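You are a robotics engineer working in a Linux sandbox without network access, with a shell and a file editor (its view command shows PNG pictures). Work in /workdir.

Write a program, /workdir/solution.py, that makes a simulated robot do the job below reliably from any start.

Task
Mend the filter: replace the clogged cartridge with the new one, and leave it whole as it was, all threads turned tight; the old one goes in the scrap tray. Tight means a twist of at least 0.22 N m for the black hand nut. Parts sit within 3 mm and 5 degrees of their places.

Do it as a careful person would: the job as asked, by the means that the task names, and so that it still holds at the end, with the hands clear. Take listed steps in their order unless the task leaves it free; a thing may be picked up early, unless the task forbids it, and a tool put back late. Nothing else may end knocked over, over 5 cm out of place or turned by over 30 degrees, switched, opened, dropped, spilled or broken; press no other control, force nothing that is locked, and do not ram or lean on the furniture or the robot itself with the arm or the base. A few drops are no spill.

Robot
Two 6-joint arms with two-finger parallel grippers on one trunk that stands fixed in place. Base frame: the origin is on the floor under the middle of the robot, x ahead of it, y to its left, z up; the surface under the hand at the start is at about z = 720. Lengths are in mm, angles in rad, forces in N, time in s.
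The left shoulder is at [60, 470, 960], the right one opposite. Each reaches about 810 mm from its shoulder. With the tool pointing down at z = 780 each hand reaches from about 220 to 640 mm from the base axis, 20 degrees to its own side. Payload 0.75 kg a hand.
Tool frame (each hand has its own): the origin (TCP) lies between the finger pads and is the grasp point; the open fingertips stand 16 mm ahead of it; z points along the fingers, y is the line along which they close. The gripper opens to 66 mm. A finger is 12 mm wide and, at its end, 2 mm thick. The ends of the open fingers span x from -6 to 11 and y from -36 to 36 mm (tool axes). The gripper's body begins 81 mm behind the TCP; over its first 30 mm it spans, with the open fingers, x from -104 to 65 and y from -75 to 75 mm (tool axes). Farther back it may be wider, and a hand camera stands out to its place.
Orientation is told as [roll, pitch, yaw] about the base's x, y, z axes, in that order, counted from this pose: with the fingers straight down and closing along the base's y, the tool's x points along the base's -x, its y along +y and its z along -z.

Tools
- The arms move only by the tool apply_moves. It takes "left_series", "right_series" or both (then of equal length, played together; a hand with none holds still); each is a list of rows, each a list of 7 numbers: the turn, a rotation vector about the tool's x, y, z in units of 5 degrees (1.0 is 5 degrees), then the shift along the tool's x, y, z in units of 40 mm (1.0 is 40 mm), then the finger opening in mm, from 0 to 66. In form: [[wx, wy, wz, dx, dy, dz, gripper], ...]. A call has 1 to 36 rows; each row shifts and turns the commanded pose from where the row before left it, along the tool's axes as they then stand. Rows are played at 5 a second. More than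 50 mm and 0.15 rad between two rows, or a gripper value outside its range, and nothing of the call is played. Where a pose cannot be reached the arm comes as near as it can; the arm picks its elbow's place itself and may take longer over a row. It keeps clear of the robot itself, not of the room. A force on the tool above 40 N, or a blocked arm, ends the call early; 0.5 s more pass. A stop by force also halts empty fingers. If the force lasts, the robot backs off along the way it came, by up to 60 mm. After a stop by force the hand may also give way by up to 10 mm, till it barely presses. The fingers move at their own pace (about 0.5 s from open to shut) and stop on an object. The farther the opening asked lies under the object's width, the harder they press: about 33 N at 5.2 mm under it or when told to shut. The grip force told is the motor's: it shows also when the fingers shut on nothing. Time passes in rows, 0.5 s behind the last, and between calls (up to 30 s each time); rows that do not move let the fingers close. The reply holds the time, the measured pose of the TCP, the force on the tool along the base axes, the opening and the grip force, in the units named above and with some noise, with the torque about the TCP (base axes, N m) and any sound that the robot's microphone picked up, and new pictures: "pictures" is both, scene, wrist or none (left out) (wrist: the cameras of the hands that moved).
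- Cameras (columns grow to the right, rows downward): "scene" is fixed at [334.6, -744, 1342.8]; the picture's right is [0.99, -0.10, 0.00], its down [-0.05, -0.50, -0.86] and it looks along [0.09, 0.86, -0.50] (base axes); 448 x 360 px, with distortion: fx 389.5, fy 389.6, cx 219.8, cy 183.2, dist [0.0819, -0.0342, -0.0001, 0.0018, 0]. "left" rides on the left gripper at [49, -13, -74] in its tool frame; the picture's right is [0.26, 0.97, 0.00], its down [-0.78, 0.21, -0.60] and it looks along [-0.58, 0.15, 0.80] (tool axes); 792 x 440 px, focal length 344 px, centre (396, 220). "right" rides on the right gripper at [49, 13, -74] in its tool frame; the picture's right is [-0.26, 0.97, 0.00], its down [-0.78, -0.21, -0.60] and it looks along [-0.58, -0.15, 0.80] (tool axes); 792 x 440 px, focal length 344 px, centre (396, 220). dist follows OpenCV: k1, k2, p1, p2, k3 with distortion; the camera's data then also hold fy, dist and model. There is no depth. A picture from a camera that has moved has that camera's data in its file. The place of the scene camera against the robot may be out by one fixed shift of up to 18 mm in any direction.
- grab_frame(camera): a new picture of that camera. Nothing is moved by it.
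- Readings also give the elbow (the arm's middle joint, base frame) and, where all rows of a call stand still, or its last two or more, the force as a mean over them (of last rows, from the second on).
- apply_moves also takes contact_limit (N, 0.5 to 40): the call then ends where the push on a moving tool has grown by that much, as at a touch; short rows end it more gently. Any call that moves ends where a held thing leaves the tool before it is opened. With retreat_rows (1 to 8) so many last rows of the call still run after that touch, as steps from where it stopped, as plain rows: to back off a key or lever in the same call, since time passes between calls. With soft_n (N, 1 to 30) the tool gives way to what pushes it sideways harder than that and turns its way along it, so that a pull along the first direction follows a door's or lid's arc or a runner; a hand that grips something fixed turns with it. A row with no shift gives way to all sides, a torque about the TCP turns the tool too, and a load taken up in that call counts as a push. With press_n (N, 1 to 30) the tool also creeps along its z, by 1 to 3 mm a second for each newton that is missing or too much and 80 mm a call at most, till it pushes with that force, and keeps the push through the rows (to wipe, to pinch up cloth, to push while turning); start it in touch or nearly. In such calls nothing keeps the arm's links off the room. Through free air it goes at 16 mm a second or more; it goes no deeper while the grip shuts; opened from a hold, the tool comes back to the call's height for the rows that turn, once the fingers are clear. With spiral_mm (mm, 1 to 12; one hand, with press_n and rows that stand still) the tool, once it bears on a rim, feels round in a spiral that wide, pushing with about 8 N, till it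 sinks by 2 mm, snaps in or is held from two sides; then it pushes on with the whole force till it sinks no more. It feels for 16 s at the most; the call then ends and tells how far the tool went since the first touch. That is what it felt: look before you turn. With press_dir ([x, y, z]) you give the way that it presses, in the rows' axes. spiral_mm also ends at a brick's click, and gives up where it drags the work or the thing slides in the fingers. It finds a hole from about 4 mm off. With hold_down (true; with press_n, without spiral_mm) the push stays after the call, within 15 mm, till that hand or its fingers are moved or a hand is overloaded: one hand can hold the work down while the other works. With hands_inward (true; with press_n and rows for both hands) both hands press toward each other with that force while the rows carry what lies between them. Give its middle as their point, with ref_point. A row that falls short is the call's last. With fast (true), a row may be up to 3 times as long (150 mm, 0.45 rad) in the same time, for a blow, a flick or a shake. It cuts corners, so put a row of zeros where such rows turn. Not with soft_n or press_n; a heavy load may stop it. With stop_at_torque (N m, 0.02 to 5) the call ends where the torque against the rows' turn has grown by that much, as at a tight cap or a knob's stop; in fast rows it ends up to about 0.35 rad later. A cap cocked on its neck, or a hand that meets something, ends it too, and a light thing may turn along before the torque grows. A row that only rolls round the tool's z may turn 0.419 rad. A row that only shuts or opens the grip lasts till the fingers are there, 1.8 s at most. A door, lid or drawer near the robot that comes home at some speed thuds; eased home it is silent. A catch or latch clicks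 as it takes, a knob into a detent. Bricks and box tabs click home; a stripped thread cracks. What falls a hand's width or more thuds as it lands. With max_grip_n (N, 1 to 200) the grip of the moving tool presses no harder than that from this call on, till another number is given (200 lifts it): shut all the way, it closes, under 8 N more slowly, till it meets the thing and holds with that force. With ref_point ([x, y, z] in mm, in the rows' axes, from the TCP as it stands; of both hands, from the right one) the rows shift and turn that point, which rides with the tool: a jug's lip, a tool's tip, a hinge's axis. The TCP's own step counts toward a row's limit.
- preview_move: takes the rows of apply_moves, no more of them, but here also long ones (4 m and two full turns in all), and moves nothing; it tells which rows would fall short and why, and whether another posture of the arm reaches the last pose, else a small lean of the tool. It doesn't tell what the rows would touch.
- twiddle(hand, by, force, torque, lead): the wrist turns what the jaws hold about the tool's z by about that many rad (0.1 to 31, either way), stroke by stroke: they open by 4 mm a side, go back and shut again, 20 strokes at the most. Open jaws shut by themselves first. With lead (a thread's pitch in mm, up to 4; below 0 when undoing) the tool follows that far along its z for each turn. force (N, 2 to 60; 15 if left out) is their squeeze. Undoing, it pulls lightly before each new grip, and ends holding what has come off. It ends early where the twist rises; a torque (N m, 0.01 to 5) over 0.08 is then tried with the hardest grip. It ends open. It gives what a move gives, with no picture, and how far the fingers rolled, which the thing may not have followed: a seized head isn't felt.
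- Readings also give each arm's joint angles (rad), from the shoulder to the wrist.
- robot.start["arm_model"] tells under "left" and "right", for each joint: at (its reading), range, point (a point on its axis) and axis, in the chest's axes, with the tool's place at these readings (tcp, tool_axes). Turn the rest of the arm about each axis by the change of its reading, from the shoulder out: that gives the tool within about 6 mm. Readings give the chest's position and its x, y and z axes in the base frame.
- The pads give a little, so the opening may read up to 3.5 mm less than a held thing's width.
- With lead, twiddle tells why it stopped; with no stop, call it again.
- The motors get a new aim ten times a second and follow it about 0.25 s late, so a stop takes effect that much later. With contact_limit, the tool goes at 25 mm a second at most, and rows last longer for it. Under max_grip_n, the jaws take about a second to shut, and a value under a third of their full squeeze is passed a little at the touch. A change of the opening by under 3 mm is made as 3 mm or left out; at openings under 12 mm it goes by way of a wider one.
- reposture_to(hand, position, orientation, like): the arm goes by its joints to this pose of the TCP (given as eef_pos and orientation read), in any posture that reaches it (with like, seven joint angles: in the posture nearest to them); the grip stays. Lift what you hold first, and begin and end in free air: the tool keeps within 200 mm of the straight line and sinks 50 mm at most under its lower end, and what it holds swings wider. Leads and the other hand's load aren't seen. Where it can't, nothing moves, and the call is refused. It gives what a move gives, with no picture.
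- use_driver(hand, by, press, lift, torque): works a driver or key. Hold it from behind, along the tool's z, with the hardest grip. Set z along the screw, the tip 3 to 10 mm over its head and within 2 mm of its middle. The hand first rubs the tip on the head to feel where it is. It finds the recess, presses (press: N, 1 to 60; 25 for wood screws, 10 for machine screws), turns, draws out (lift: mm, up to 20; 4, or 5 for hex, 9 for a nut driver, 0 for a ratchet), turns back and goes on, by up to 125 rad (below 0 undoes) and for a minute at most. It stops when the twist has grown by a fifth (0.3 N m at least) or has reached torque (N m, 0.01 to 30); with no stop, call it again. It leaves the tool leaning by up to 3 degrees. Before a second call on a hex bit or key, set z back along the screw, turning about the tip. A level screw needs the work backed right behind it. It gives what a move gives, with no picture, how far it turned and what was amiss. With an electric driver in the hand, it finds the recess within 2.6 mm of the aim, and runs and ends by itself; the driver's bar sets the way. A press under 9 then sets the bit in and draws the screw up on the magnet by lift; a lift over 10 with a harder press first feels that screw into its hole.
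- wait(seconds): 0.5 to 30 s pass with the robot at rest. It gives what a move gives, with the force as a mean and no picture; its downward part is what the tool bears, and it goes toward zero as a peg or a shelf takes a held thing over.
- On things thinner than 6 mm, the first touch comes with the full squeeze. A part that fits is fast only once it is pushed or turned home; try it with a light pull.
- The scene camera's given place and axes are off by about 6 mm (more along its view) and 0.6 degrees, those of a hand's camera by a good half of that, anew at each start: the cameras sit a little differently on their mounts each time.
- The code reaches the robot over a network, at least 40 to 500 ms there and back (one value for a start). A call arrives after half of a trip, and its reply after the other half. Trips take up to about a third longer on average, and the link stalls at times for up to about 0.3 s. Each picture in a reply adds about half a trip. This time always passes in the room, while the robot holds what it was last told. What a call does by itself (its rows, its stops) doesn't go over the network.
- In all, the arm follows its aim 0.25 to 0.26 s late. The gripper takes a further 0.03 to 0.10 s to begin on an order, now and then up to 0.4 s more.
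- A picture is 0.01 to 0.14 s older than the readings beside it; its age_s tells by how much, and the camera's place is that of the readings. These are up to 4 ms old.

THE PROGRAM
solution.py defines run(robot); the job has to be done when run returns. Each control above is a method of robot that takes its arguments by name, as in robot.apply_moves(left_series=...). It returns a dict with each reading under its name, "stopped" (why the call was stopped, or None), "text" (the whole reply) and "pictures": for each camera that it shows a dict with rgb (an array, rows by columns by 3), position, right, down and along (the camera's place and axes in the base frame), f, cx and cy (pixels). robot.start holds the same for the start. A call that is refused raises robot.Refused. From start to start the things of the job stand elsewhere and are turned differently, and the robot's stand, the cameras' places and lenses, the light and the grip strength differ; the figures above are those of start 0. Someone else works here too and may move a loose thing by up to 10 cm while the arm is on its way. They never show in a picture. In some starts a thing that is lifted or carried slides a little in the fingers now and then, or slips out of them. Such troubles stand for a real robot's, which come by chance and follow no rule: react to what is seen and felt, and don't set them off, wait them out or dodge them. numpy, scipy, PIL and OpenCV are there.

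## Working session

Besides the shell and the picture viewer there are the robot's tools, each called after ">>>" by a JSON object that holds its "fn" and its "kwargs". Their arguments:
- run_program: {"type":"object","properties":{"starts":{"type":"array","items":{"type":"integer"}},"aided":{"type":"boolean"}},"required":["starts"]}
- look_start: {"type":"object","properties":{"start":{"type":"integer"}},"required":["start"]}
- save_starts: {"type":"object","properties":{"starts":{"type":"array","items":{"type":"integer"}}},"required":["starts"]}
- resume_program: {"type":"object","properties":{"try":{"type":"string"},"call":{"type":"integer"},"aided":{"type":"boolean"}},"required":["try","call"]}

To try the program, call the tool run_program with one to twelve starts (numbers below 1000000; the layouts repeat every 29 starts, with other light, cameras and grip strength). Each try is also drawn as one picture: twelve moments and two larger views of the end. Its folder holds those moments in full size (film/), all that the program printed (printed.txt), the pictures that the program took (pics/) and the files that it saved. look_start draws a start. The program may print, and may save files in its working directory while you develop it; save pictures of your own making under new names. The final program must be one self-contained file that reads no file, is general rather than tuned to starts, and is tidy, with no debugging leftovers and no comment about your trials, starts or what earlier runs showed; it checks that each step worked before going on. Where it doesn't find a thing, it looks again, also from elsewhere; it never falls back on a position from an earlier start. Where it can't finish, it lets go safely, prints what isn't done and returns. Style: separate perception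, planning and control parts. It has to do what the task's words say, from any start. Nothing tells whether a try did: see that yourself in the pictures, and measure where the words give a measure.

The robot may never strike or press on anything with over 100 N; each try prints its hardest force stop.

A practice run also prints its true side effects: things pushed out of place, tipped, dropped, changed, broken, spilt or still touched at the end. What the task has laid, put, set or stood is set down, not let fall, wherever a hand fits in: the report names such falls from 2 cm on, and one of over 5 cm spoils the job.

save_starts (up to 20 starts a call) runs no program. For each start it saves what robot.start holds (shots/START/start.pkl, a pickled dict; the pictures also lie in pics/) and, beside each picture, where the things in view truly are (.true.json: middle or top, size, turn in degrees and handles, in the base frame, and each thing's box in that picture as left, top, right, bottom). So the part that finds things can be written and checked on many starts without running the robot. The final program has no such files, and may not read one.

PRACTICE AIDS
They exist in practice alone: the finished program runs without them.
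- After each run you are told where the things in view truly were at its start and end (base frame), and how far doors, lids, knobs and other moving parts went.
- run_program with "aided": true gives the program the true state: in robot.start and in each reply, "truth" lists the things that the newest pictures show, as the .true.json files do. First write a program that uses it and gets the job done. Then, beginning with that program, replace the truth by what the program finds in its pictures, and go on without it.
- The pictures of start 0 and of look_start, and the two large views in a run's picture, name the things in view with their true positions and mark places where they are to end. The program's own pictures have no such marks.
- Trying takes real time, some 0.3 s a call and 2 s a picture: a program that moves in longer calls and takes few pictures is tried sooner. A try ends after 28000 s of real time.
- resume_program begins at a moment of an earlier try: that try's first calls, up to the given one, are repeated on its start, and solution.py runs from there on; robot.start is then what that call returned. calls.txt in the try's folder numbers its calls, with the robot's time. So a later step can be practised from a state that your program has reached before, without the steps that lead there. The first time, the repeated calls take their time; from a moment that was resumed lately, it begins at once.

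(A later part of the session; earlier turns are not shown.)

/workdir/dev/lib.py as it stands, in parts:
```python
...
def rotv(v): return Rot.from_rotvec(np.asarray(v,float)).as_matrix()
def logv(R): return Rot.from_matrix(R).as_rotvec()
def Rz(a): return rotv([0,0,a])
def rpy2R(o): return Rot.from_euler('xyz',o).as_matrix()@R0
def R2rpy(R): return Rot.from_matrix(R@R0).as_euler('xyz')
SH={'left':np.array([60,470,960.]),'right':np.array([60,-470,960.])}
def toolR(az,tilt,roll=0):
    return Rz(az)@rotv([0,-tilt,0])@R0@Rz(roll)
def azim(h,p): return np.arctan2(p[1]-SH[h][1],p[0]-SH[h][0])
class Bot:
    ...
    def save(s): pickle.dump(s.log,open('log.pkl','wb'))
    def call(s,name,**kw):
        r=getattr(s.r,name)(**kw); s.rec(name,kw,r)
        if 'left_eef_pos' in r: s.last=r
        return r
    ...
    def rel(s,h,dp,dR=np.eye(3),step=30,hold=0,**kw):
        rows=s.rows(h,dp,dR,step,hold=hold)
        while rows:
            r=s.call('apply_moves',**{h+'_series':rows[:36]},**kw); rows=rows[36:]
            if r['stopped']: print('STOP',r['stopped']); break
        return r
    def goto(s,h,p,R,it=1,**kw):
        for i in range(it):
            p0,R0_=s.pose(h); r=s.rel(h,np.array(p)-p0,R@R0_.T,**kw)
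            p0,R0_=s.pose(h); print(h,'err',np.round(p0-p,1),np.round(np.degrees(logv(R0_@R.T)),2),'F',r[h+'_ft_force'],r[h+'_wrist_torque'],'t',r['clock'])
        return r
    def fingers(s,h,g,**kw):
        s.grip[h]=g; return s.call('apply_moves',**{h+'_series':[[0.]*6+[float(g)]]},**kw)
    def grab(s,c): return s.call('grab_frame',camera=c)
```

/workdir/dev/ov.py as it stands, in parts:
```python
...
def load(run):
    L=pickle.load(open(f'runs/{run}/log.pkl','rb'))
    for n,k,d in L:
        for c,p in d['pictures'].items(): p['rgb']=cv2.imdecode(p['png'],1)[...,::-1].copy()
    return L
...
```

View /workdir/dev/m.png

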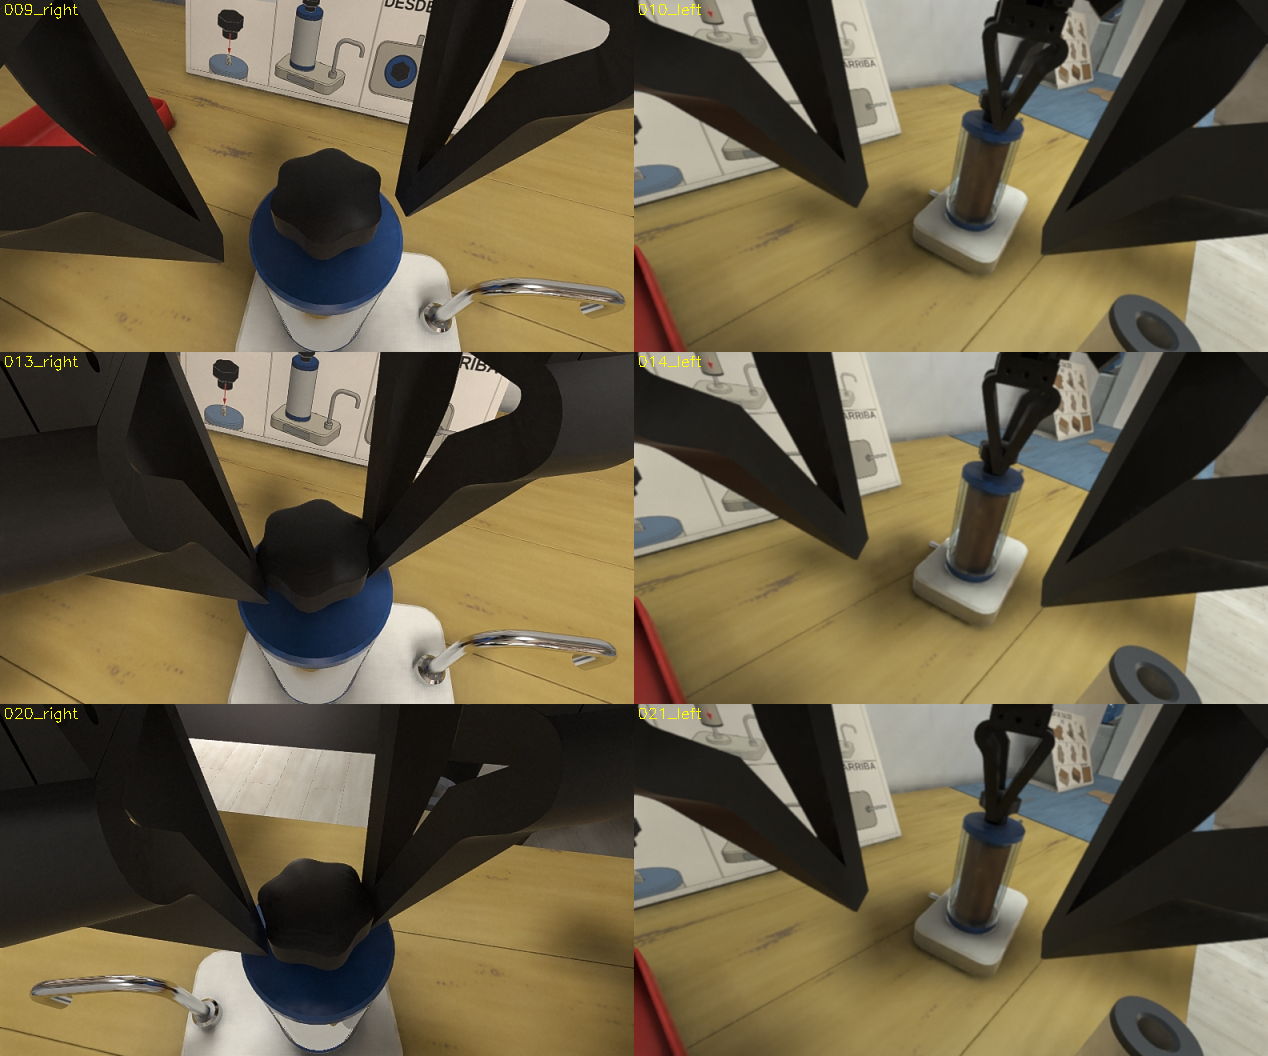

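```bash
cd /workdir; cat > dev/e3.py <<'E'
def tr(r,names=('black hand nut','water filter base','clear filter housing')):
    T={}
    for t in r.get('truth') or []:
        T[t['name']]=t
        if t['name'] in names: print('   ',t['name'],t['centre'],t['yaw'],t['tilt'],t['foot_top_z'])
    return T
def st(r,h): print('>>',r['clock'],r['stopped'],r[h+'_eef_pos'],r[h+'_orientation'],r[h+'_ft_force'],r[h+'_wrist_torque'],r[h+'_finger_gap'],r[h+'_finger_force'],r[h+'_joint angles'][6])
def roll(b,h,a,dz=0,**kw):
    n=int(np.ceil(abs(a)/0.4))
    r=b.call('apply_moves',**{h+'_series':[[0,0,a/n/np.radians(5),0,0,dz/n/40,b.grip[h]]]*n},**kw); st(r,h); return r
def run(robot):
    b=Bot(robot)
    try:
        h='right'
        b.goto('left',[400,20,900],toolR(-1.1,0.4))
        R=toolR(0.6,0.0)
        b.goto(h,[485,-136,930],R,it=2)
        b.goto(h,[486,-137.5,886],R,it=2)
        roll(b,h,np.radians(120)+0.1); b.grab(h)
        for i in range(9):
            r=b.fingers(h,0,max_grip_n=30); st(r,h)
            roll(b,h,-np.radians(240),0); T=tr(b.grab(h))
            z=T['black hand nut']['centre'][2]
            r=b.rel(h,[0,0,5]); st(r,h); T=tr(b.grab('left'))
            if T['black hand nut']['centre'][2]-z>=2: break
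            b.rel(h,[0,0,-4])
            b.fingers(h,52)
            roll(b,h,np.radians(240))
        b.rel(h,[0,0,40]); b.grab('left'); b.grab(h)
        b.goto(h,[380,-300,900],toolR(0.6,0.0)); b.grab('left')
        b.goto(h,[380,-300,760],toolR(0.6,0.0))
        r=b.rel(h,[0,0,-30],contact_limit=6); st(r,h); tr(b.grab(h))
        b.fingers(h,66); b.rel(h,[0,0,60]); tr(b.grab(h))
        b.goto(h,[380,-300,930],toolR(0.6,0.0))
        b.goto(h,[440,-165,900],toolR(0.5,0.3),it=2); b.grab(h)
        b.goto(h,[485,-136,900],R,it=2); b.grab(h)
    finally: b.save()
E
cat dev/lib.py dev/e3.py > solution.py
```

```text
(no output)
```

>>> {"fn": "run_program", "kwargs": {"starts": [0], "aided": true}}

```text
start 0: the program ran to its end; ended at 157 s after 97 calls; force stops 0; side effects: none; picture: runs/006_start0/film.png
truly, at the start (base frame, mm): water filter base middle [504.0, -175.0, 797.0], turned -76.0 degrees; new cartridge middle [315.0, -67.0, 770.0], turned 46.0 degrees; clear filter housing middle [485.0, -136.0, 805.0], turned -76.0 degrees; black hand nut middle [485.0, -136.0, 877.0], turned -76.0 degrees; clogged cartridge middle [485.0, -136.0, 804.0], turned -76.0 degrees; filter scrap top [560.0, 190.0, 724.0], turned -87.0 degrees
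truly, at the end (base frame, mm): water filter base middle [435.0, -116.0, 797.0], turned -120.0 degrees; new cartridge middle [315.0, -67.0, 770.0], turned 46.0 degrees; clear filter housing middle [449.0, -74.0, 805.0], turned -120.0 degrees; black hand nut middle [448.0, -75.0, 877.0], turned 22.0 degrees; clogged cartridge middle [449.0, -74.0, 804.0], turned -113.0 degrees; filter scrap top [560.0, 190.0, 724.0], turned -87.0 degrees; scrap tray middle [560.0, 190.0, 737.0], turned -87.0 degrees; leaflet middle [829.0, -25.0, 853.0], turned -90.0 degrees
, 877.0] -67.0 0 [864.0, 890.0]
>> 109.0 None [471.8, -124.6, 889.5] [0.019, -0.01, 1.812] [-4.6, -4.9, -3.2] [0.18, -0.24, -0.04] 0.0 26.3 -1.124
    water filter base [435.0, -116.0, 797.0] -120.0 0 [720.0, 874.0]
    clear filter housing [448.0, -75.0, 805.0] -120.0 0 [746.0, 864.0]
    black hand nut [448.0, -75.0, 877.0] -67.0 0 [864.0, 890.0]
>> 115.8 None [473.9, -126.0, 890.2] [-0.018, -0.009, -2.372] [-1.5, -1.3, 2.4] [-0.07, 0.24, 0.07] 51.4 0.0 3.056
>> 117.4 None [473.4, -124.4, 890.2] [-0.017, -0.005, -2.373] [2.3, 1.5, 2.3] [-0.19, 0.2, 0.03] 0.0 25.7 3.06
>> 120.6 None [472.7, -124.3, 889.6] [0.016, -0.012, 1.812] [-2.4, -1.9, 0.7] [-0.03, 0.06, 0.04] 0.0 26.3 -1.124
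    water filter base [435.0, -116.0, 797.0] -120.0 0 [720.0, 874.0]
    clear filter housing [449.0, -74.0, 805.0] -120.0 0 [746.0, 864.0]
    black hand nut [448.0, -75.0, 877.0] -23.0 0 [864.0, 890.0]
>> 122.5 None [471.9, -124.9, 890.7] [0.021, -0.009, 1.815] [-9.8, -9.2, -4.1] [0.17, -0.24, -0.03] 0.0 26.1 -1.127
    water filter base [435.0, -116.0, 797.0] -120.0 0 [720.0, 874.0]
    clear filter housing [449.0, -74.0, 805.0] -120.0 0 [746.0, 864.0]
    black hand nut [448.0, -75.0, 877.0] -23.0 0 [864.0, 890.0]
>> 129.1 None [474.0, -125.7, 891.3] [-0.019, -0.007, -2.37] [2.8, 1.7, 3.6] [-0.18, 0.27, 0.1] 51.5 0.1 3.053
right err [1.3 3.9 7.2] [ 0.71 -0.84 -0.23] F [11.4, 5.5, -0.9] [-0.22, 0.14, 0.03] t 137.5
right err [3.1 3.  8.9] [ 0.91 -1.32  0.23] F [2.1, 1.9, 4.3] [-0.13, 0.18, 0.04] t 140.2
>> 142.4 None [381.3, -298.1, 737.8] [0.002, -0.021, 0.604] [-2.7, -0.1, 4.6] [-0.19, 0.2, 0.11] 51.7 0.0 -0.12
    water filter base [435.0, -116.0, 797.0] -120.0 0 [720.0, 874.0]
    clear filter housing [449.0, -74.0, 805.0] -120.0 0 [746.0, 864.0]
    black hand nut [448.0, -75.0, 877.0] 22.0 0 [864.0, 890.0]
    water filter base [435.0, -116.0, 797.0] -120.0 0 [720.0, 874.0]
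    clear filter housing [449.0, -74.0, 805.0] -120.0 0 [746.0, 864.0]
    black hand nut [448.0, -75.0, 877.0] 22.0 0 [864.0, 890.0]
right err [-1.1 -0.5 -1.5] [ 0.01  0.49 -0.06] F [0.4, 0.3, -7.2] [0.17, -0.18, -0.01] t 149.1
right err [ 0.2 -2.   9.4] [-0.1  -0.84 -0.04] F [-9.5, -7.1, 0.9] [-0.08, 0.26, -0.05] t 151.3
right err [1.1 0.5 1. ] [ 0.06 -0.23 -0.07] F [-8.4, -6.5, 0.8] [-0.26, 0.17, 0.04] t 152.5
right err [0.8 1.5 0.2] [ 0.39 -0.36  0.  ] F [-14.8, -10.8, -1.9] [-0.01, -0.13, 0.0] t 154.7
right err [0.7 1.4 0.5] [-0.06  0.09  0.  ] F [-15.3, -12.3, -2.1] [0.15, -0.22, -0.02] t 155.9
```

```bash
cd /workdir; grep -v housing runs/006_start0/printed.txt | head -44 | cut -c1-150
```

```text
left err [-0.4 -0.7  5.5] [-0.03 -0.19 -0.1 ] F [-1.0, 0.6, 4.1] [0.23, 0.09, -0.06] t 2.7
right err [-0.5 -2.1  0.5] [-0.09 -0.06 -0.17] F [-16.9, -12.4, -3.7] [0.13, -0.23, 0.03] t 4.8
right err [1.1 0.2 0.4] [-0.03 -0.16 -0.06] F [-16.7, -12.5, -4.0] [0.12, -0.3, 0.01] t 6.0
right err [1.  3.5 5. ] [ 0.26 -0.17  0.29] F [1.9, 2.2, 5.1] [-0.28, 0.13, -0.04] t 7.4
right err [-2.   1.1 -5.5] [-0.07  0.3   0.11] F [7.4, 6.6, 3.5] [-0.16, 0.21, -0.01] t 8.6
>> 10.7 None [484.0, -137.3, 878.9] [-0.007, -0.002, -1.586] [8.6, 7.3, 2.5] [-0.1, 0.25, -0.01] 65.9 0.0 2.248
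>> 12.8 None [483.8, -137.7, 878.8] [-0.011, -0.005, -1.585] [1.6, 1.7, 0.8] [-0.23, 0.25, 0.02] 58.6 33.2 2.246
>> 15.0 stopped in row 5 (right hand): the held thing left the tool; the commanded pose is now the measured one [470.6, -121.8, 879.9] [0.003, 0.017, 
    water filter base [513.0, -174.0, 800.0] -72.0 7 [716.0, 884.0]
    black hand nut [502.0, -133.0, 881.0] -72.0 7 [866.0, 896.0]
>> 16.8 None [467.4, -121.5, 880.0] [-0.002, 0.026, -0.049] [-6.9, -4.8, -2.5] [0.12, -0.31, 0.03] 0.0 25.5 0.747
    water filter base [511.0, -175.0, 800.0] -72.0 6 [717.0, 882.0]
    black hand nut [497.0, -135.0, 880.0] -72.0 6 [865.0, 895.0]
>> 22.4 None [472.1, -117.8, 884.6] [-0.017, 0.008, -2.346] [8.2, 7.9, 3.0] [-0.12, 0.05, 0.18] 52.2 0.0 3.042
>> 23.8 None [477.2, -124.5, 885.9] [-0.012, 0.009, -2.377] [5.9, 3.7, 4.1] [0.0, -0.22, 0.06] 0.0 26.1 3.06
>> 27.1 None [467.0, -116.3, 884.7] [0.014, -0.021, 1.824] [-4.0, 0.7, 1.2] [0.12, -0.14, 0.0] 0.0 26.2 -1.124
    water filter base [502.0, -178.0, 797.0] -66.0 0 [720.0, 874.0]
    black hand nut [476.0, -142.0, 877.0] -66.0 0 [864.0, 890.0]
>> 29.0 None [466.3, -116.9, 886.3] [0.021, -0.017, 1.829] [-12.0, -8.2, -3.1] [0.18, -0.23, -0.03] 0.0 25.8 -1.127
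    water filter base [502.0, -178.0, 797.0] -66.0 0 [720.0, 874.0]
    black hand nut [476.0, -142.0, 877.0] -66.0 0 [864.0, 890.0]
>> 36.1 None [478.7, -126.5, 890.9] [-0.012, 0.011, -2.379] [5.1, 1.6, 6.1] [-0.28, 0.2, -0.03] 51.4 0.2 3.056
>> 37.7 None [468.6, -111.3, 891.4] [-0.026, 0.024, -2.356] [3.7, 6.1, 4.5] [0.04, -0.09, -0.03] 0.0 22.6 3.06
>> 40.9 None [454.7, -97.7, 892.5] [0.003, -0.04, 1.855] [-3.2, 7.0, 7.2] [-0.23, -0.04, 0.0] 0.0 22.6 -1.121
    water filter base [472.0, -164.0, 798.0] -83.0 1 [718.0, 878.0]
    black hand nut [459.0, -124.0, 879.0] -81.0 1 [865.0, 893.0]
>> 42.9 None [453.7, -98.4, 892.5] [0.007, -0.038, 1.859] [-4.7, 5.0, 3.0] [0.04, -0.4, -0.02] 0.0 22.7 -1.124
    water filter base [471.0, -164.0, 798.0] -84.0 2 [718.0, 878.0]
    black hand nut [458.0, -125.0, 879.0] -82.0 2 [866.0, 893.0]
>> 49.7 None [472.4, -121.7, 893.0] [-0.019, 0.007, -2.343] [2.4, 0.9, 10.4] [-0.07, 0.29, 0.25] 51.8 0.1 3.03
>> 51.3 None [471.9, -122.6, 890.2] [-0.019, 0.0, -2.367] [-4.1, -4.0, 5.0] [0.02, 0.01, 0.07] 0.0 26.3 3.056
>> 54.5 None [472.1, -123.4, 885.1] [0.014, -0.014, 1.811] [-3.3, -3.2, 1.8] [-0.15, 0.06, 0.0] 0.0 25.6 -1.122
    water filter base [445.0, -139.0, 797.0] -103.0 0 [720.0, 874.0]
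    black hand nut [446.0, -95.0, 877.0] -101.0 0 [864.0, 890.0]
>> 56.4 None [471.1, -124.2, 885.5] [0.021, -0.011, 1.813] [-10.8, -9.1, -5.0] [0.1, -0.29, -0.01] 0.0 25.6 -1.124
    water filter base [445.0, -139.0, 797.0] -103.0 0 [720.0, 874.0]
    black hand nut [446.0, -95.0, 877.0] -101.0 0 [864.0, 890.0]
>> 63.1 None [474.0, -125.3, 887.5] [-0.019, -0.004, -2.361] [-5.7, -7.0, 0.7] [0.28, -0.11, 0.13] 51.8 0.1 3.046
>> 64.5 None [473.4, -123.3, 887.2] [-0.019, 0.0, -2.373] [4.6, 3.3, 3.8] [-0.22, 0.23, 0.03] 0.0 26.0 3.061
>> 67.7 None [472.9, -123.7, 886.9] [0.012, -0.014, 1.81] [-3.1, -2.7, 1.7] [-0.14, 0.08, 0.01] 0.0 25.9 -1.122
    water filter base [435.0, -116.0, 797.0] -120.0 0 [720.0, 874.0]
    black hand nut [448.0, -75.0, 877.0] -116.0 0 [864.0, 890.0]
>> 69.6 None [471.9, -124.6, 886.6] [0.017, -0.012, 1.811] [-6.5, -5.7, -3.0] [0.15, -0.25, -0.02] 0.0 25.6 -1.124
    water filter base [435.0, -116.0, 797.0] -120.0 0 [720.0, 874.0]
```

```bash
cd /workdir; cat >> dev/lib.py <<'E'
class Kin:
    def __init__(s,start,h):
        m=start['arm_model'][h]; J=[0,1,3,4,5,6]; s.J=J
        o=np.array([0,0,960.])
        s.q0=np.array(m['at'])[J]; s.pt=np.array(m['point'])[J]+o; ax=np.array(m['axis'])[J]; s.ax=ax/np.linalg.norm(ax,axis=1)[:,None]
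        s.p0=np.array(m['tcp'])+o; s.R0=Rot.from_matrix(np.array(m['tool_axes']).T).as_matrix(); s.lim=np.array(m['range'])[J]
    def fk(s,q,jac=False):
        R=np.eye(3); t=np.zeros(3); A=[];P=[]
        for a,p,d in zip(s.ax,s.pt,np.asarray(q)-s.q0):
            A.append(R@a); P.append(R@p+t); Q=cv2.Rodrigues(a*d)[0]; t=t+R@(p-Q@p); R=R@Q
        p=R@s.p0+t; R=R@s.R0
        if not jac: return p,R
        A=np.array(A); return p,R,np.vstack([np.cross(A,p-np.array(P)).T,A.T])
    def ik(s,p,R,q):
        q=np.array(q,float)
        for i in range(60):
            a,B,J=s.fk(q,True); e=np.r_[p-a,200*cv2.Rodrigues(R@B.T)[0].ravel()]
            if np.abs(e).max()<1e-3: break
            J[3:]*=200; d=np.linalg.solve(J.T@J+np.eye(6)*4,J.T@e); q+=d*min(1,0.3/np.abs(d).max())
        return q,np.abs(e).max()
E
cat > dev/fkt.py <<'E'
import sys; sys.path.insert(0,'dev'); from ov import *
for run in ['004_start0','006_start0']:
  L=pickle.load(open(f'runs/{run}/log.pkl','rb'))
  for h in SH:
    K=Kin(L[0][2],h); E=[]
    for n,k,d in L:
        if h+'_eef_pos' in d:
            p,R=K.fk(np.array(d[h+'_joint angles'])[K.J]); E.append(np.r_[p-d[h+'_eef_pos'],1000*logv(R@rpy2R(d[h+'_orientation']).T)])
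    print(h,np.round(np.mean(E,0),2),np.round(np.std(E,0),2),np.round(np.abs(E).max(0),2))
    p,R,J=K.fk(np.zeros(6),True); print(np.round(p,2),np.round(R,4),np.round(J,3))
E
python3 dev/fkt.py | head -40
```

```text
left [-0.04  0.09  0.21 -0.51 -0.05 -1.17] [0.18 0.16 0.14 0.89 0.59 0.57] [0.54 0.47 0.68 1.78 1.55 1.82]
[ 119.39  470.03 1759.7 ] [[ 1.e+00  7.e-04 -9.e-04]
 [-7.e-04  1.e+00 -0.e+00]
 [ 9.e-04  0.e+00  1.e+00]] [[ 3.50000e-02  7.99697e+02  4.99667e+02  1.30000e-02  1.99728e+02
   7.50000e-02]
 [-5.93860e+01  6.70000e-02  4.20000e-02  1.41000e-01  2.20000e-02
   6.00000e-02]
 [ 0.00000e+00 -5.93860e+01  1.61000e-01  0.00000e+00  1.61000e-01
   0.00000e+00]
 [ 0.00000e+00 -0.00000e+00 -0.00000e+00  0.00000e+00 -0.00000e+00
   0.00000e+00]
 [ 0.00000e+00  1.00000e+00  1.00000e+00  0.00000e+00  1.00000e+00
   0.00000e+00]
 [-1.00000e+00  0.00000e+00  0.00000e+00 -1.00000e+00  0.00000e+00
  -1.00000e+00]]
right [-0.02 -0.02 -0.01  0.07 -0.27  0.41] [0.2  0.23 0.28 0.83 0.91 1.  ] [0.7  0.48 0.75 1.89 2.17 2.33]
[ 119.43 -470.01 1759.66] [[ 1.e+00 -8.e-04 -7.e-04]
 [ 8.e-04  1.e+00 -0.e+00]
 [ 7.e-04  0.e+00  1.e+00]] [[ 8.00000e-03  7.99658e+02  4.99706e+02 -2.00000e-03  1.99720e+02
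  -6.00000e-02]
 [ 5.94320e+01 -3.40000e-02 -2.10000e-02 -5.40000e-02 -1.10000e-02
  -5.90000e-02]
 [-0.00000e+00 -5.94320e+01  1.04000e-01  0.00000e+00  6.80000e-02
   0.00000e+00]
 [ 0.00000e+00  0.00000e+00  0.00000e+00  0.00000e+00  0.00000e+00
   0.00000e+00]
 [ 0.00000e+00  1.00000e+00  1.00000e+00  0.00000e+00  1.00000e+00
  -0.00000e+00]
 [ 1.00000e+00  0.00000e+00 -0.00000e+00  1.00000e+00  0.00000e+00
   1.00000e+00]]
left [-0.05  0.12 -0.27  0.78  0.61  0.16] [0.3  0.21 0.29 0.76 0.92 0.61] [0.63 0.72 0.79 2.32 2.48 1.88]
[ 119.39  470.03 1759.7 ] [[ 1.e+00  7.e-04 -9.e-04]
 [-7.e-04  1.e+00 -0.e+00]
 [ 9.e-04  0.e+00  1.e+00]] [[ 3.50000e-02  7.99697e+02  4.99667e+02  1.30000e-02  1.99728e+02
   7.50000e-02]
 [-5.93860e+01  6.70000e-02  4.20000e-02  1.41000e-01  2.20000e-02
   6.00000e-02]
 [ 0.00000e+00 -5.93860e+01  1.61000e-01  0.00000e+00  1.61000e-01
   0.00000e+00]
 [ 0.00000e+00 -0.00000e+00 -0.00000e+00  0.00000e+00 -0.00000e+00
```

```bash
cd /workdir; cat > dev/e4.py <<'E'
class Arm:
    def __init__(s,b,h):
        s.b=b; s.h=h; s.K=Kin(b.r.start,h); s.qc=None
    def q(s): return np.array(s.b.last[s.h+'_joint angles'])[s.K.J]
    def home(s,q):
        p,R=s.K.fk(q); s.b.call('reposture_to',hand=s.h,position=[float(x) for x in p],orientation=[float(x) for x in R2rpy(R)]); s.qc=np.array(q); s.b.log[-1][2]['qc']=(s.h,[s.qc])
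    def go(s,q,hold=0,**kw):
        n=1
        while True:
            Q=[s.qc+(q-s.qc)*i/n for i in range(n+1)]; P=[s.K.fk(x) for x in Q]
            rows=[np.r_[logv(a[1].T@c[1])/np.radians(5),a[1].T@(c[0]-a[0])/40,s.b.grip[s.h]] for a,c in zip(P,P[1:])]
            if all(np.linalg.norm(r[:3])<1.6 and np.linalg.norm(r[3:6])<0.8 for r in rows): break
            n+=1
        rows=[[float(x) for x in r] for r in rows]+[[0.]*6+[s.b.grip[s.h]]]*hold; Q=Q[1:]+[q]*hold
        while rows:
            r=s.b.call('apply_moves',**{s.h+'_series':rows[:36]},**kw); s.b.log[-1][2]['qc']=(s.h,Q[:36]); rows=rows[36:]; Q=Q[36:]
            if r['stopped']: print('STOP',r['stopped'])
        s.qc=np.array(q); return r
def run(robot):
    b=Bot(robot); rng=np.random.default_rng(int(robot.start['right_eef_pos'][0]*10))
    F=np.array([t for t in robot.start['truth'] if t['name']=='clear filter housing'][0]['centre'])
    try:
        A={h:Arm(b,h) for h in SH}
        park={h:A[h].K.ik(np.array([330,np.sign(SH[h][1])*420,1040.]),toolR(0,0),A[h].q())[0] for h in SH}
        for h in SH:
            A[h].home(park[h])
        b.grab('scene')
        for h in SH:
            a=A[h]; K=a.K; p0,R0_=np.array(robot.start[h+'_eef_pos']),rpy2R(robot.start[h+'_orientation']); pic=robot.start['pictures'][h]
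            cp=R0_.T@(pic['position']-p0); cR=R0_.T@np.array([pic['right'],pic['down'],pic['along']]).T
            k=0
            while k<18:
                az=azim(h,F)+rng.uniform(-.3,.3); roll=rng.uniform(-2.9,2.9) if k%3==2 else rng.uniform(-.5,.5)
                R=Rz(az)@rotv([rng.uniform(-.15,.15),0,0])@toolR(0,rng.uniform(-.1,.7),roll)
                d=cR@np.array([rng.uniform(-.08,.08),rng.uniform(-.35,.15),1]); d/=np.linalg.norm(d)
                p=F-R@(cp+d*rng.uniform(170,330))
                if p[0]>560 or p[0]<230 or p[2]<860 or (p[2]<935 and np.linalg.norm(p[:2]-F[:2])<130): continue
                q,e=K.ik(p,R,np.array([a.qc[0],.4,1.2,0,1.3,roll*(1 if h=='right' else -1)]))
                if e>.01 or q[2]<.25 or q[2]>2.4 or abs(q[3])>.7 or q[4]<.35 or q[4]>2.0 or abs(q[5])>2.95: continue
                up=lambda q: K.ik(K.fk(q)[0]*[1,1,0]+[0,0,max(K.fk(q)[0][2],960)],K.fk(q)[1],q)
                q1,e1=up(a.qc); q2,e2=up(q)
                if max(e1,e2)>.01 or q2[2]<.1: continue
                a.go(q1); a.go(q2); a.go(q,pictures='wrist'); k+=1
                if k==1:
                    for w in (1,2,4,8,16,30): b.call('wait',seconds=w)
                for j in range(3): a.go(q+rng.normal(0,1,6)*[.006,.012,.012,.02,.012,.02],hold=2*(j==1),pictures='wrist' if j==2 and k%2 else 'none')
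            a.go(up(a.qc)[0]); a.go(park[h])
    finally: b.save()
E
cat dev/lib.py dev/e4.py > solution.py
```

```text
(no output)
```

>>> {"fn": "run_program", "kwargs": {"starts": [20,25], "aided": true}}

```text
start 20: the program ran to its end; ended at 425 s after 235 calls; force stops 0; side effects: none; picture: runs/007_start20/film.png
truly, at the start (base frame, mm): water filter base middle [361.0, -37.0, 797.0], turned -113.0 degrees; new cartridge middle [523.0, -115.0, 770.0], turned 85.0 degrees; clear filter housing middle [369.0, 6.0, 805.0], turned -113.0 degrees; black hand nut middle [369.0, 6.0, 877.0], turned -113.0 degrees; clogged cartridge middle [369.0, 6.0, 804.0], turned -113.0 degrees; filter scrap top [560.0, 90.0, 724.0], turned -87.0 degrees; scrap tray middle [560.0, 90.0, 737.0], turned -87.0 degrees
truly, at the end (base frame, mm): water filter base middle [361.0, -37.0, 797.0], turned -113.0 degrees; new cartridge middle [523.0, -115.0, 770.0], turned 85.0 degrees; clear filter housing middle [369.0, 6.0, 805.0], turned -113.0 degrees; black hand nut middle [369.0, 6.0, 877.0], turned -113.0 degrees; clogged cartridge middle [369.0, 6.0, 804.0], turned -113.0 degrees; filter scrap top [560.0, 90.0, 724.0], turned -87.0 degrees

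start 25: the program ran to its end; ended at 451 s after 235 calls; force stops 0; side effects: none; picture: runs/007_start25/film.png
truly, at the start (base frame, mm): water filter base middle [388.0, -113.0, 797.0], turned -107.0 degrees; new cartridge middle [519.0, -47.0, 770.0], turned -173.0 degrees; clear filter housing middle [392.0, -69.0, 805.0], turned -107.0 degrees; black hand nut middle [392.0, -69.0, 877.0], turned -107.0 degrees; clogged cartridge middle [392.0, -69.0, 804.0], turned -107.0 degrees; filter scrap top [560.0, 140.0, 724.0], turned -87.0 degrees; scrap tray middle [560.0, 140.0, 737.0], turned -87.0 degrees
truly, at the end (base frame, mm): water filter base middle [388.0, -113.0, 797.0], turned -107.0 degrees; new cartridge middle [519.0, -47.0, 770.0], turned -173.0 degrees; clear filter housing middle [392.0, -69.0, 805.0], turned -107.0 degrees; black hand nut middle [392.0, -69.0, 877.0], turned -107.0 degrees; clogged cartridge middle [392.0, -69.0, 804.0], turned -107.0 degrees; filter scrap top [560.0, 140.0, 724.0], turned -87.0 degrees
```

```bash
cd /workdir; cat runs/007_start*/printed.txt | head; python3 -c "import matplotlib; print(matplotlib.__version__)"; cat > dev/sid.py <<'E'
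import sys; sys.path.insert(0,'dev'); from ov import *
np.set_printoptions(linewidth=200,suppress=True,precision=1)
def data(run):
    L=pickle.load(open(f'runs/{run}/log.pkl','rb')); D={h:[] for h in SH}; qc={}
    K={h:Kin(L[0][2],h) for h in SH}
    for n,k,d in L:
        if 'qc' in d: h,Q=d['qc']; qc[h]=Q[-1]
        elif n=='wait': Q=[qc[h]]
        else: continue
        q=np.array(d[h+'_joint angles'])[K[h].J]; p,R,J=K[h].fk(q,True)
        q=K[h].ik(np.array(d[h+'_eef_pos']),rpy2R(d[h+'_orientation']),q)[0]*.5+q*.5
        tau=J[:3].T@d[h+'_ft_force']/1000+J[3:].T@d[h+'_wrist_torque']
        D[h].append(dict(n=n,t=d['clock'],Q=np.array(Q),q=q,tau=tau,p=p,J=J,R=R))
    return K,D
if __name__=='__main__':
  for run in ['007_start20']:
    K,D=data(run)
    for h in SH:
        prev=D[h][0]['Q'][-1]
        for d in D[h][:19]:
            print(d['n'][:5],d['t'],'dqc',np.int32((d['Q'][-1]-prev)*1000),'err',(d['q']-d['Q'][-1])*1000,'tau',np.round(d['tau'],2).tolist()); prev=d['Q'][-1]
E
python3 dev/sid.py
```

```text
repos 1.8 dqc [0 0 0 0 0 0] err [ 4.2 17.3  0.3 -1.8  1.5  6.2] tau [-0.18, 0.15, -2.76, -0.23, -1.47, 0.01]
apply 4.9 dqc [0 0 0 0 0 0] err [ 1.5 15.   5.6 -1.8  0.6  3. ] tau [0.1, -0.09, -2.54, 0.0, -1.22, 0.03]
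apply 8.4 dqc [ 805  576 -537   31 -193 -144] err [-0.6  6.4 13.2 -2.9  7.2  1.4] tau [-0.04, 0.64, 3.4, -0.18, 2.58, -0.03]
apply 9.3 dqc [0 0 0 0 0 0] err [-1.   6.7 11.6 -1.8  6.6  0.7] tau [0.01, 0.54, 3.34, -0.16, 2.58, -0.04]
wait 11.2 dqc [0 0 0 0 0 0] err [-1.3  7.3 12.4 -1.8  4.7  0.4] tau [0.3, 0.6, 3.04, -0.01, 2.27, -0.01]
wait 13.9 dqc [0 0 0 0 0 0] err [-1.2  7.3 11.4 -1.9  3.7  0.4] tau [-0.05, 0.77, 2.87, -0.16, 2.02, -0.02]
wait 18.6 dqc [0 0 0 0 0 0] err [-1.1  8.3  8.7 -1.9  4.4  0.6] tau [0.3, -0.73, 1.24, 0.02, 1.44, -0.02]
wait 27.4 dqc [0 0 0 0 0 0] err [-1.1  9.7  7.8 -2.   2.4  0.5] tau [0.0, 0.23, 1.43, -0.04, 1.08, 0.01]
wait 44.0 dqc [0 0 0 0 0 0] err [-1.3 11.1  6.2 -0.5  2.   1.1] tau [-0.01, -0.37, 0.51, -0.05, 0.6, -0.03]
wait 74.8 dqc [0 0 0 0 0 0] err [-1.4 13.3  5.5 -0.5  2.5  0.9] tau [-0.15, -0.54, -0.36, -0.06, -0.04, 0.02]
apply 75.7 dqc [  4   7 -14  -7 -17 -19] err [-6.   5.2 17.   5.6  3.5  1.2] tau [-0.08, 1.04, 3.53, 0.05, 2.48, 0.06]
apply 77.0 dqc [ 3  3 17 31 31 12] err [-5.8  3.1  1.6 -4.2 -3.4 -9.3] tau [-0.37, -1.4, -1.14, -0.25, -0.48, -0.03]
apply 77.9 dqc [ -4   8   8 -43 -20 -10] err [-1.3  3.5  3.7  6.5  1.  -1.9] tau [-0.02, -1.55, -1.25, 0.13, -0.01, 0.06]
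apply 79.0 dqc [0 0 0 0 0 0] err [-1.1  5.2  4.4  3.   0.6 -1.6] tau [0.2, -0.77, 0.34, 0.22, 0.49, 0.07]
apply 80.3 dqc [  68 -151  294   84 -105  291] err [-4.1 25.3  2.9 -4.8  2.2 -3.8] tau [-0.47, 0.3, -3.53, -0.18, -2.37, -0.04]
apply 81.3 dqc [  0  31  58   4 -89  -9] err [-3.6 -0.1  0.8 -2.6  9.2  1. ] tau [0.09, -1.83, -1.38, -0.0, 0.1, -0.05]
apply 82.3 dqc [ 10  -6  25   7   0 -23] err [-2.1  6.8  2.3 -5.9  7.7  5.5] tau [-0.28, -1.5, -2.38, -0.02, -0.67, 0.0]
apply 83.6 dqc [-15  32 -22 -32  12  48] err [ 1.7  2.1 14.  -1.7 -1.5 -2.6] tau [0.16, 0.92, 3.5, 0.09, 1.65, 0.04]
apply 84.6 dqc [ 11 -35  -8  27 -16 -20] err [-6.9 24.3 16.7 -2.2  5.1 -6.4] tau [-0.31, 1.69, -0.14, -0.28, -0.58, -0.08]
repos 3.7 dqc [0 0 0 0 0 0] err [ 4.  18.  -0.7 -0.7  2.7  6.4] tau [0.07, -0.42, -3.3, 0.09, -1.45, 0.02]
apply 217.1 dqc [0 0 0 0 0 0] err [ 1.9  4.8  7.7 -2.  -3.   4.4] tau [-0.16, -0.07, 0.16, -0.08, 0.23, 0.03]
apply 221.1 dqc [1053  326  -18 -315 -646  337] err [ 4.4  4.3 11.1  2.   8.3  5. ] tau [-0.93, 0.74, 3.92, 0.17, 2.48, 0.02]
apply 222.0 dqc [  0   4   7  -3 -11   5] err [ 4.   4.6  2.7  4.4  6.3 -2.4] tau [-0.28, -1.0, 0.1, 0.01, 0.72, 0.06]
wait 223.9 dqc [0 0 0 0 0 0] err [ 4.1  4.9  2.8  4.2  5.9 -2.2] tau [0.04, -0.8, 0.46, 0.14, 0.8, 0.06]
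wait 226.6 dqc [0 0 0 0 0 0] err [ 4.4  6.2  3.5  4.   4.6 -1.6] tau [-0.06, -0.82, 0.25, 0.07, 0.66, 0.03]
wait 231.3 dqc [0 0 0 0 0 0] err [ 4.3  6.5  3.9  3.6  3.9 -2.2] tau [0.02, -1.07, -0.22, 0.04, 0.41, 0.04]
wait 240.0 dqc [0 0 0 0 0 0] err [ 4.1  8.6  3.4  3.8  3.1 -2.5] tau [0.07, -0.34, 0.54, 0.16, 0.55, 0.06]
wait 256.7 dqc [0 0 0 0 0 0] err [ 3.3  9.8  3.6  2.9  2.6 -1.5] tau [0.01, -0.45, 0.3, 0.05, 0.4, -0.0]
wait 287.4 dqc [0 0 0 0 0 0] err [ 2.8 11.7  3.6  2.5  1.4 -2.2] tau [-0.13, -0.03, 0.04, -0.02, 0.05, 0.0]
apply 288.3 dqc [-13   0  26  -5 -13  25] err [ 6.  12.  -2.2 -0.4  9.5  3.9] tau [-0.26, -1.44, -2.62, -0.31, -0.79, 0.04]
apply 289.7 dqc [  9  -1 -20   0  22 -42] err [ 2.3 13.3 11.1 -2.1  3.7  8.1] tau [-0.28, 1.3, 2.1, 0.24, 0.61, 0.05]
apply 290.6 dqc [ 5  2 14 14 -5 17] err [-0.6 10.6  2.6 -1.5  6.4 -0.4] tau [0.31, -0.84, -2.65, -0.33, -1.06, -0.07]
apply 291.7 dqc [  0 -16 -23  10  38 -15] err [-1.  21.5 18.7  1.  -5.5  3. ] tau [-0.02, 2.68, 1.6, 0.09, -0.29, -0.03]
apply 293.8 dqc [ -124   711 -1315   247   999    67] err [ 1.3  6.8 15.  -5.6 -3.2 -6.1] tau [-0.18, 1.78, 4.42, -0.04, 4.13, 0.06]
apply 294.7 dqc [0 0 0 0 0 0] err [ 1.5 12.8  1.8 -4.7  4.5 -6.1] tau [-0.5, 2.67, 4.82, -0.17, 4.02, -0.01]
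apply 295.9 dqc [ -9  -6  -1  26  -5 -16] err [ 4.1 18.3  4.5 -3.6  1.8  1.2] tau [0.07, 1.53, 2.85, 0.0, 2.36, 0.04]
apply 297.2 dqc [  4   7  24 -23   3  31] err [-1.  14.1 -2.   1.5  1.4 -6. ] tau [-0.26, -0.85, -0.29, -0.03, 0.18, -0.06]
apply 298.1 dqc [ -3  15  -9  -3   5 -47] err [ 2.   6.5  7.3  3.2 -1.1  5.2] tau [0.09, 0.3, 2.25, 0.17, 2.46, -0.01]Traceback (most recent call last):
  File "<string>", line 1, in <module>
    import matplotlib; print(matplotlib.__version__)
    ^^^^^^^^^^^^^^^^^
ModuleNotFoundError: No module named 'matplotlib'
```

```bash
cd /workdir; cat > dev/sid2.py <<'E'
import sys; sys.path.insert(0,'dev'); from sid import *
np.set_printoptions(precision=2)
def grav(K,q):
    # lever of forearm, wrist and tool points about each joint (m)
    p,R,J=K.fk(q,True); Jw=J[:3]-np.cross(J[3:].T,R[:,2]*110).T
    return -Jw[2]/1000
for run in ['007_start20','007_start25']:
    K,D=data(run)
    for h in SH:
        X=D[h]; print(run,h)
        for j in range(6):
            A=[];y=[];T=[]
            for a,d in zip(X,X[1:]):
                dq=d['Q'][-1]-a['Q'][-1]
                if abs(d['q'][j]-a['q'][j])>.004 and abs(dq[j])>.01:
                    s=np.sign(dq[j]); g=grav(K[h],d['q'])[j]
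                    A.append([1,g,-s,-s*abs(g)] if j in(1,2,4) else [1,-s]); y.append(1000*(d['q'][j]-d['Q'][-1][j])); T.append(abs(dq[j]))
            A=np.array(A);y=np.array(y); c=np.linalg.lstsq(A,y,rcond=None)[0]; r=y-A@c; T=np.array(T)
            print(j,len(y),c,'rms',r.std().round(2),'big',r[T>.05].std().round(2),'small',r[T<=.05].std().round(2), 'g range',(A[:,1].min().round(2),A[:,1].max().round(2)) if j in(1,2,4) else '')
E
python3 dev/sid2.py
```

```text
007_start20 left
0 24 [0.02 2.65] rms 1.66 big 1.83 small 1.21 g range 
1 42 [ 0.5  36.44  2.08 23.79] rms 2.65 big 2.48 small 2.78 g range (np.float64(0.28), np.float64(0.54))
2 56 [  48.37 -139.29  -13.19   73.91] rms 4.94 big 5.09 small 4.71 g range (np.float64(0.28), np.float64(0.31))
3 61 [0.38 4.51] rms 4.19 big 5.03 small 3.71 g range 
4 68 [  0.05 105.05   4.39  54.83] rms 4.09 big 4.1 small 4.07 g range (np.float64(-0.01), np.float64(0.05))
5 58 [-0.74  4.21] rms 4.4 big 4.44 small 4.38 g range 
007_start20 right
0 28 [0.8  1.18] rms 2.58 big 2.65 small 2.46 g range 
1 42 [-1.58 43.88 -5.9  43.57] rms 4.17 big 3.09 small 4.92 g range (np.float64(0.28), np.float64(0.57))
2 51 [  40.05 -105.08   69.28 -204.03] rms 7.65 big 8.44 small 6.79 g range (np.float64(0.27), np.float64(0.32))
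3 64 [1.   3.13] rms 3.21 big 3.58 small 2.95 g range 
4 61 [  -1.55  105.42    6.58 -113.28] rms 4.95 big 5.1 small 4.8 g range (np.float64(-0.01), np.float64(0.05))
5 60 [0.23 2.97] rms 4.54 big 4.29 small 4.73 g range 
007_start25 left
0 22 [1.23 1.89] rms 2.65 big 3.04 small 1.53 g range 
1 38 [-0.07 40.93 -2.54 35.53] rms 2.68 big 2.88 small 2.4 g range (np.float64(0.28), np.float64(0.6))
2 52 [  53.18 -146.49   21.14  -40.79] rms 5.65 big 5.16 small 6.08 g range (np.float64(0.29), np.float64(0.34))
3 62 [-1.3   4.07] rms 3.17 big 3.3 small 3.05 g range 
4 51 [ -0.12  93.71   5.64 -86.68] rms 3.93 big 4.26 small 3.25 g range (np.float64(-0.01), np.float64(0.04))
5 62 [0.89 4.1 ] rms 3.28 big 3.52 small 3.15 g range 
007_start25 right
0 28 [1.18 1.78] rms 2.71 big 3.02 small 1.97 g range 
1 41 [ 0.56 41.89 -1.44 31.64] rms 2.85 big 3.12 small 2.52 g range (np.float64(0.27), np.float64(0.54))
2 57 [ -1.12  23.94  18.47 -36.79] rms 3.54 big 3.47 small 3.44 g range (np.float64(0.28), np.float64(0.34))
3 66 [-0.58  3.5 ] rms 3.38 big 4.18 small 2.85 g range 
4 61 [  1.    30.95   6.43 -72.04] rms 2.79 big 2.97 small 2.33 g range (np.float64(-0.0), np.float64(0.04))
5 65 [1.23 3.  ] rms 4.53 big 4.87 small 4.32 g range 
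```

```bash
cd /workdir; cat > dev/sid3.py <<'E'
import sys; sys.path.insert(0,'dev'); from sid import *
np.set_printoptions(precision=2)
def grav(K,q):
    p,R,J=K.fk(q,True); Jw=J[:3]-np.cross(J[3:].T,R[:,2]*110).T
    return -Jw[2]/1000
for run in ['007_start20','007_start25']:
    L=pickle.load(open(f'runs/{run}/log.pkl','rb')); K,D=data(run)
    byt={d['clock']:d for n,k,d in L if 'left_eef_pos' in d}
    for h in SH:
        X=D[h]; print(run,h)
        for j in range(6):
            A=[];y=[]
            for d in X:
                r=byt[d['t']]; J=d['J']; g=grav(K[h],d['q'])[j]
                A.append([1,g,J[:3,j]@r[h+'_ft_force']/1000,J[3:,j]@r[h+'_wrist_torque']]); y.append(1000*(d['q'][j]-d['Q'][-1][j]))
            A=np.array(A);y=np.array(y); c=np.linalg.lstsq(A,y,rcond=1e-3)[0]; r=y-A@c
            print(j,len(y),c,'rms',r.std().round(2),'of',y.std().round(2), np.round(r[10:30],0).astype(int) if h=='left' and run[-1]=='0' else '')
E
python3 dev/sid3.py
```

```text
007_start20 left
0 117 [-0.42  0.    2.62  5.86] rms 2.8 of 2.93 [-5 -4 -1 -1 -3 -4 -1  2 -6 -4  6  4 -1  2  3  4 -5 -4 -2  3]
1 117 [ 31.36 -47.74   3.21   9.08] rms 6.83 of 8.66 [ -9   0  -3  -1  11  -8  -3 -11   5   7  -5  -4  -6   1  -5  -2   4   3  16   0]
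2 117 [ 4.21  6.22  2.2  -0.32] rms 6.3 of 8.74 [ 4 -3  1 -3  5 -1  2 -1 12 11 -3 -8  1  0 -2 -2  2 -3 -6  4]
3 117 [  0.67 186.38  -1.08  30.73] rms 3.4 of 5.22 [ 2 -1  3 -1 -1  1 -4 -6  2 -1 -3 -3 -5  0 -2  2 -1 -1  2 -1]
4 117 [ 0.75 80.12  0.2  14.06] rms 4.3 of 6.28 [-3  0 -5  2 -3  4  2  3 -1 -5  3  6 -2 -2  0  3 -3 -3  7 -2]
5 117 [ -0.74   0.     0.02 -18.88] rms 5.57 of 5.65 [ 3 -9  0  0 -4  1  6 -1 -7 -4  8  7 -4  7  6  6 -5 -1 -5  4]
007_start20 right
0 117 [ 0.9   0.    0.35 -0.85] rms 2.38 of 2.39 
1 117 [-4.66 45.75  4.12 17.68] rms 10.91 of 12.27 
2 117 [ 3.32 15.28  1.62  2.89] rms 8.1 of 9.21 
3 117 [ 0.63 88.04  1.66 27.48] rms 3.03 of 4.04 
4 117 [-0.77 91.83 -0.01  8.03] rms 5.15 of 6.04 
5 117 [0.07 0.   0.   3.8 ] rms 4.7 of 4.7 
007_start25 left
0 117 [ 0.72  0.    1.07 12.07] rms 2.74 of 2.82 
1 117 [ 29.62 -27.83   1.99   8.53] rms 10.66 of 10.98 
2 117 [ 29.42 -70.69   1.84   1.94] rms 6.57 of 8.47 
3 117 [ -1.21 114.84  -0.93  28.  ] rms 2.92 of 4.42 
4 117 [ -1.22 158.21   0.07  10.52] rms 4.88 of 5.97 
5 117 [ 1.64  0.   -0.02 14.84] rms 4.67 of 4.71 
007_start25 right
0 117 [1.69 0.   1.73 4.51] rms 2.99 of 3.07 
1 117 [16.77 -7.34  2.8   4.81] rms 7.7 of 8.57 
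2 117 [ 8.17 -7.74  2.07  1.05] rms 4.48 of 7.3 
3 117 [-1.04 63.62  0.11 25.01] rms 3.41 of 4.3 
4 117 [ 1.59  9.24  0.63 13.55] rms 3.4 of 5.1 
5 117 [ 1.54 -0.    0.   -2.8 ] rms 4.8 of 4.81 
```

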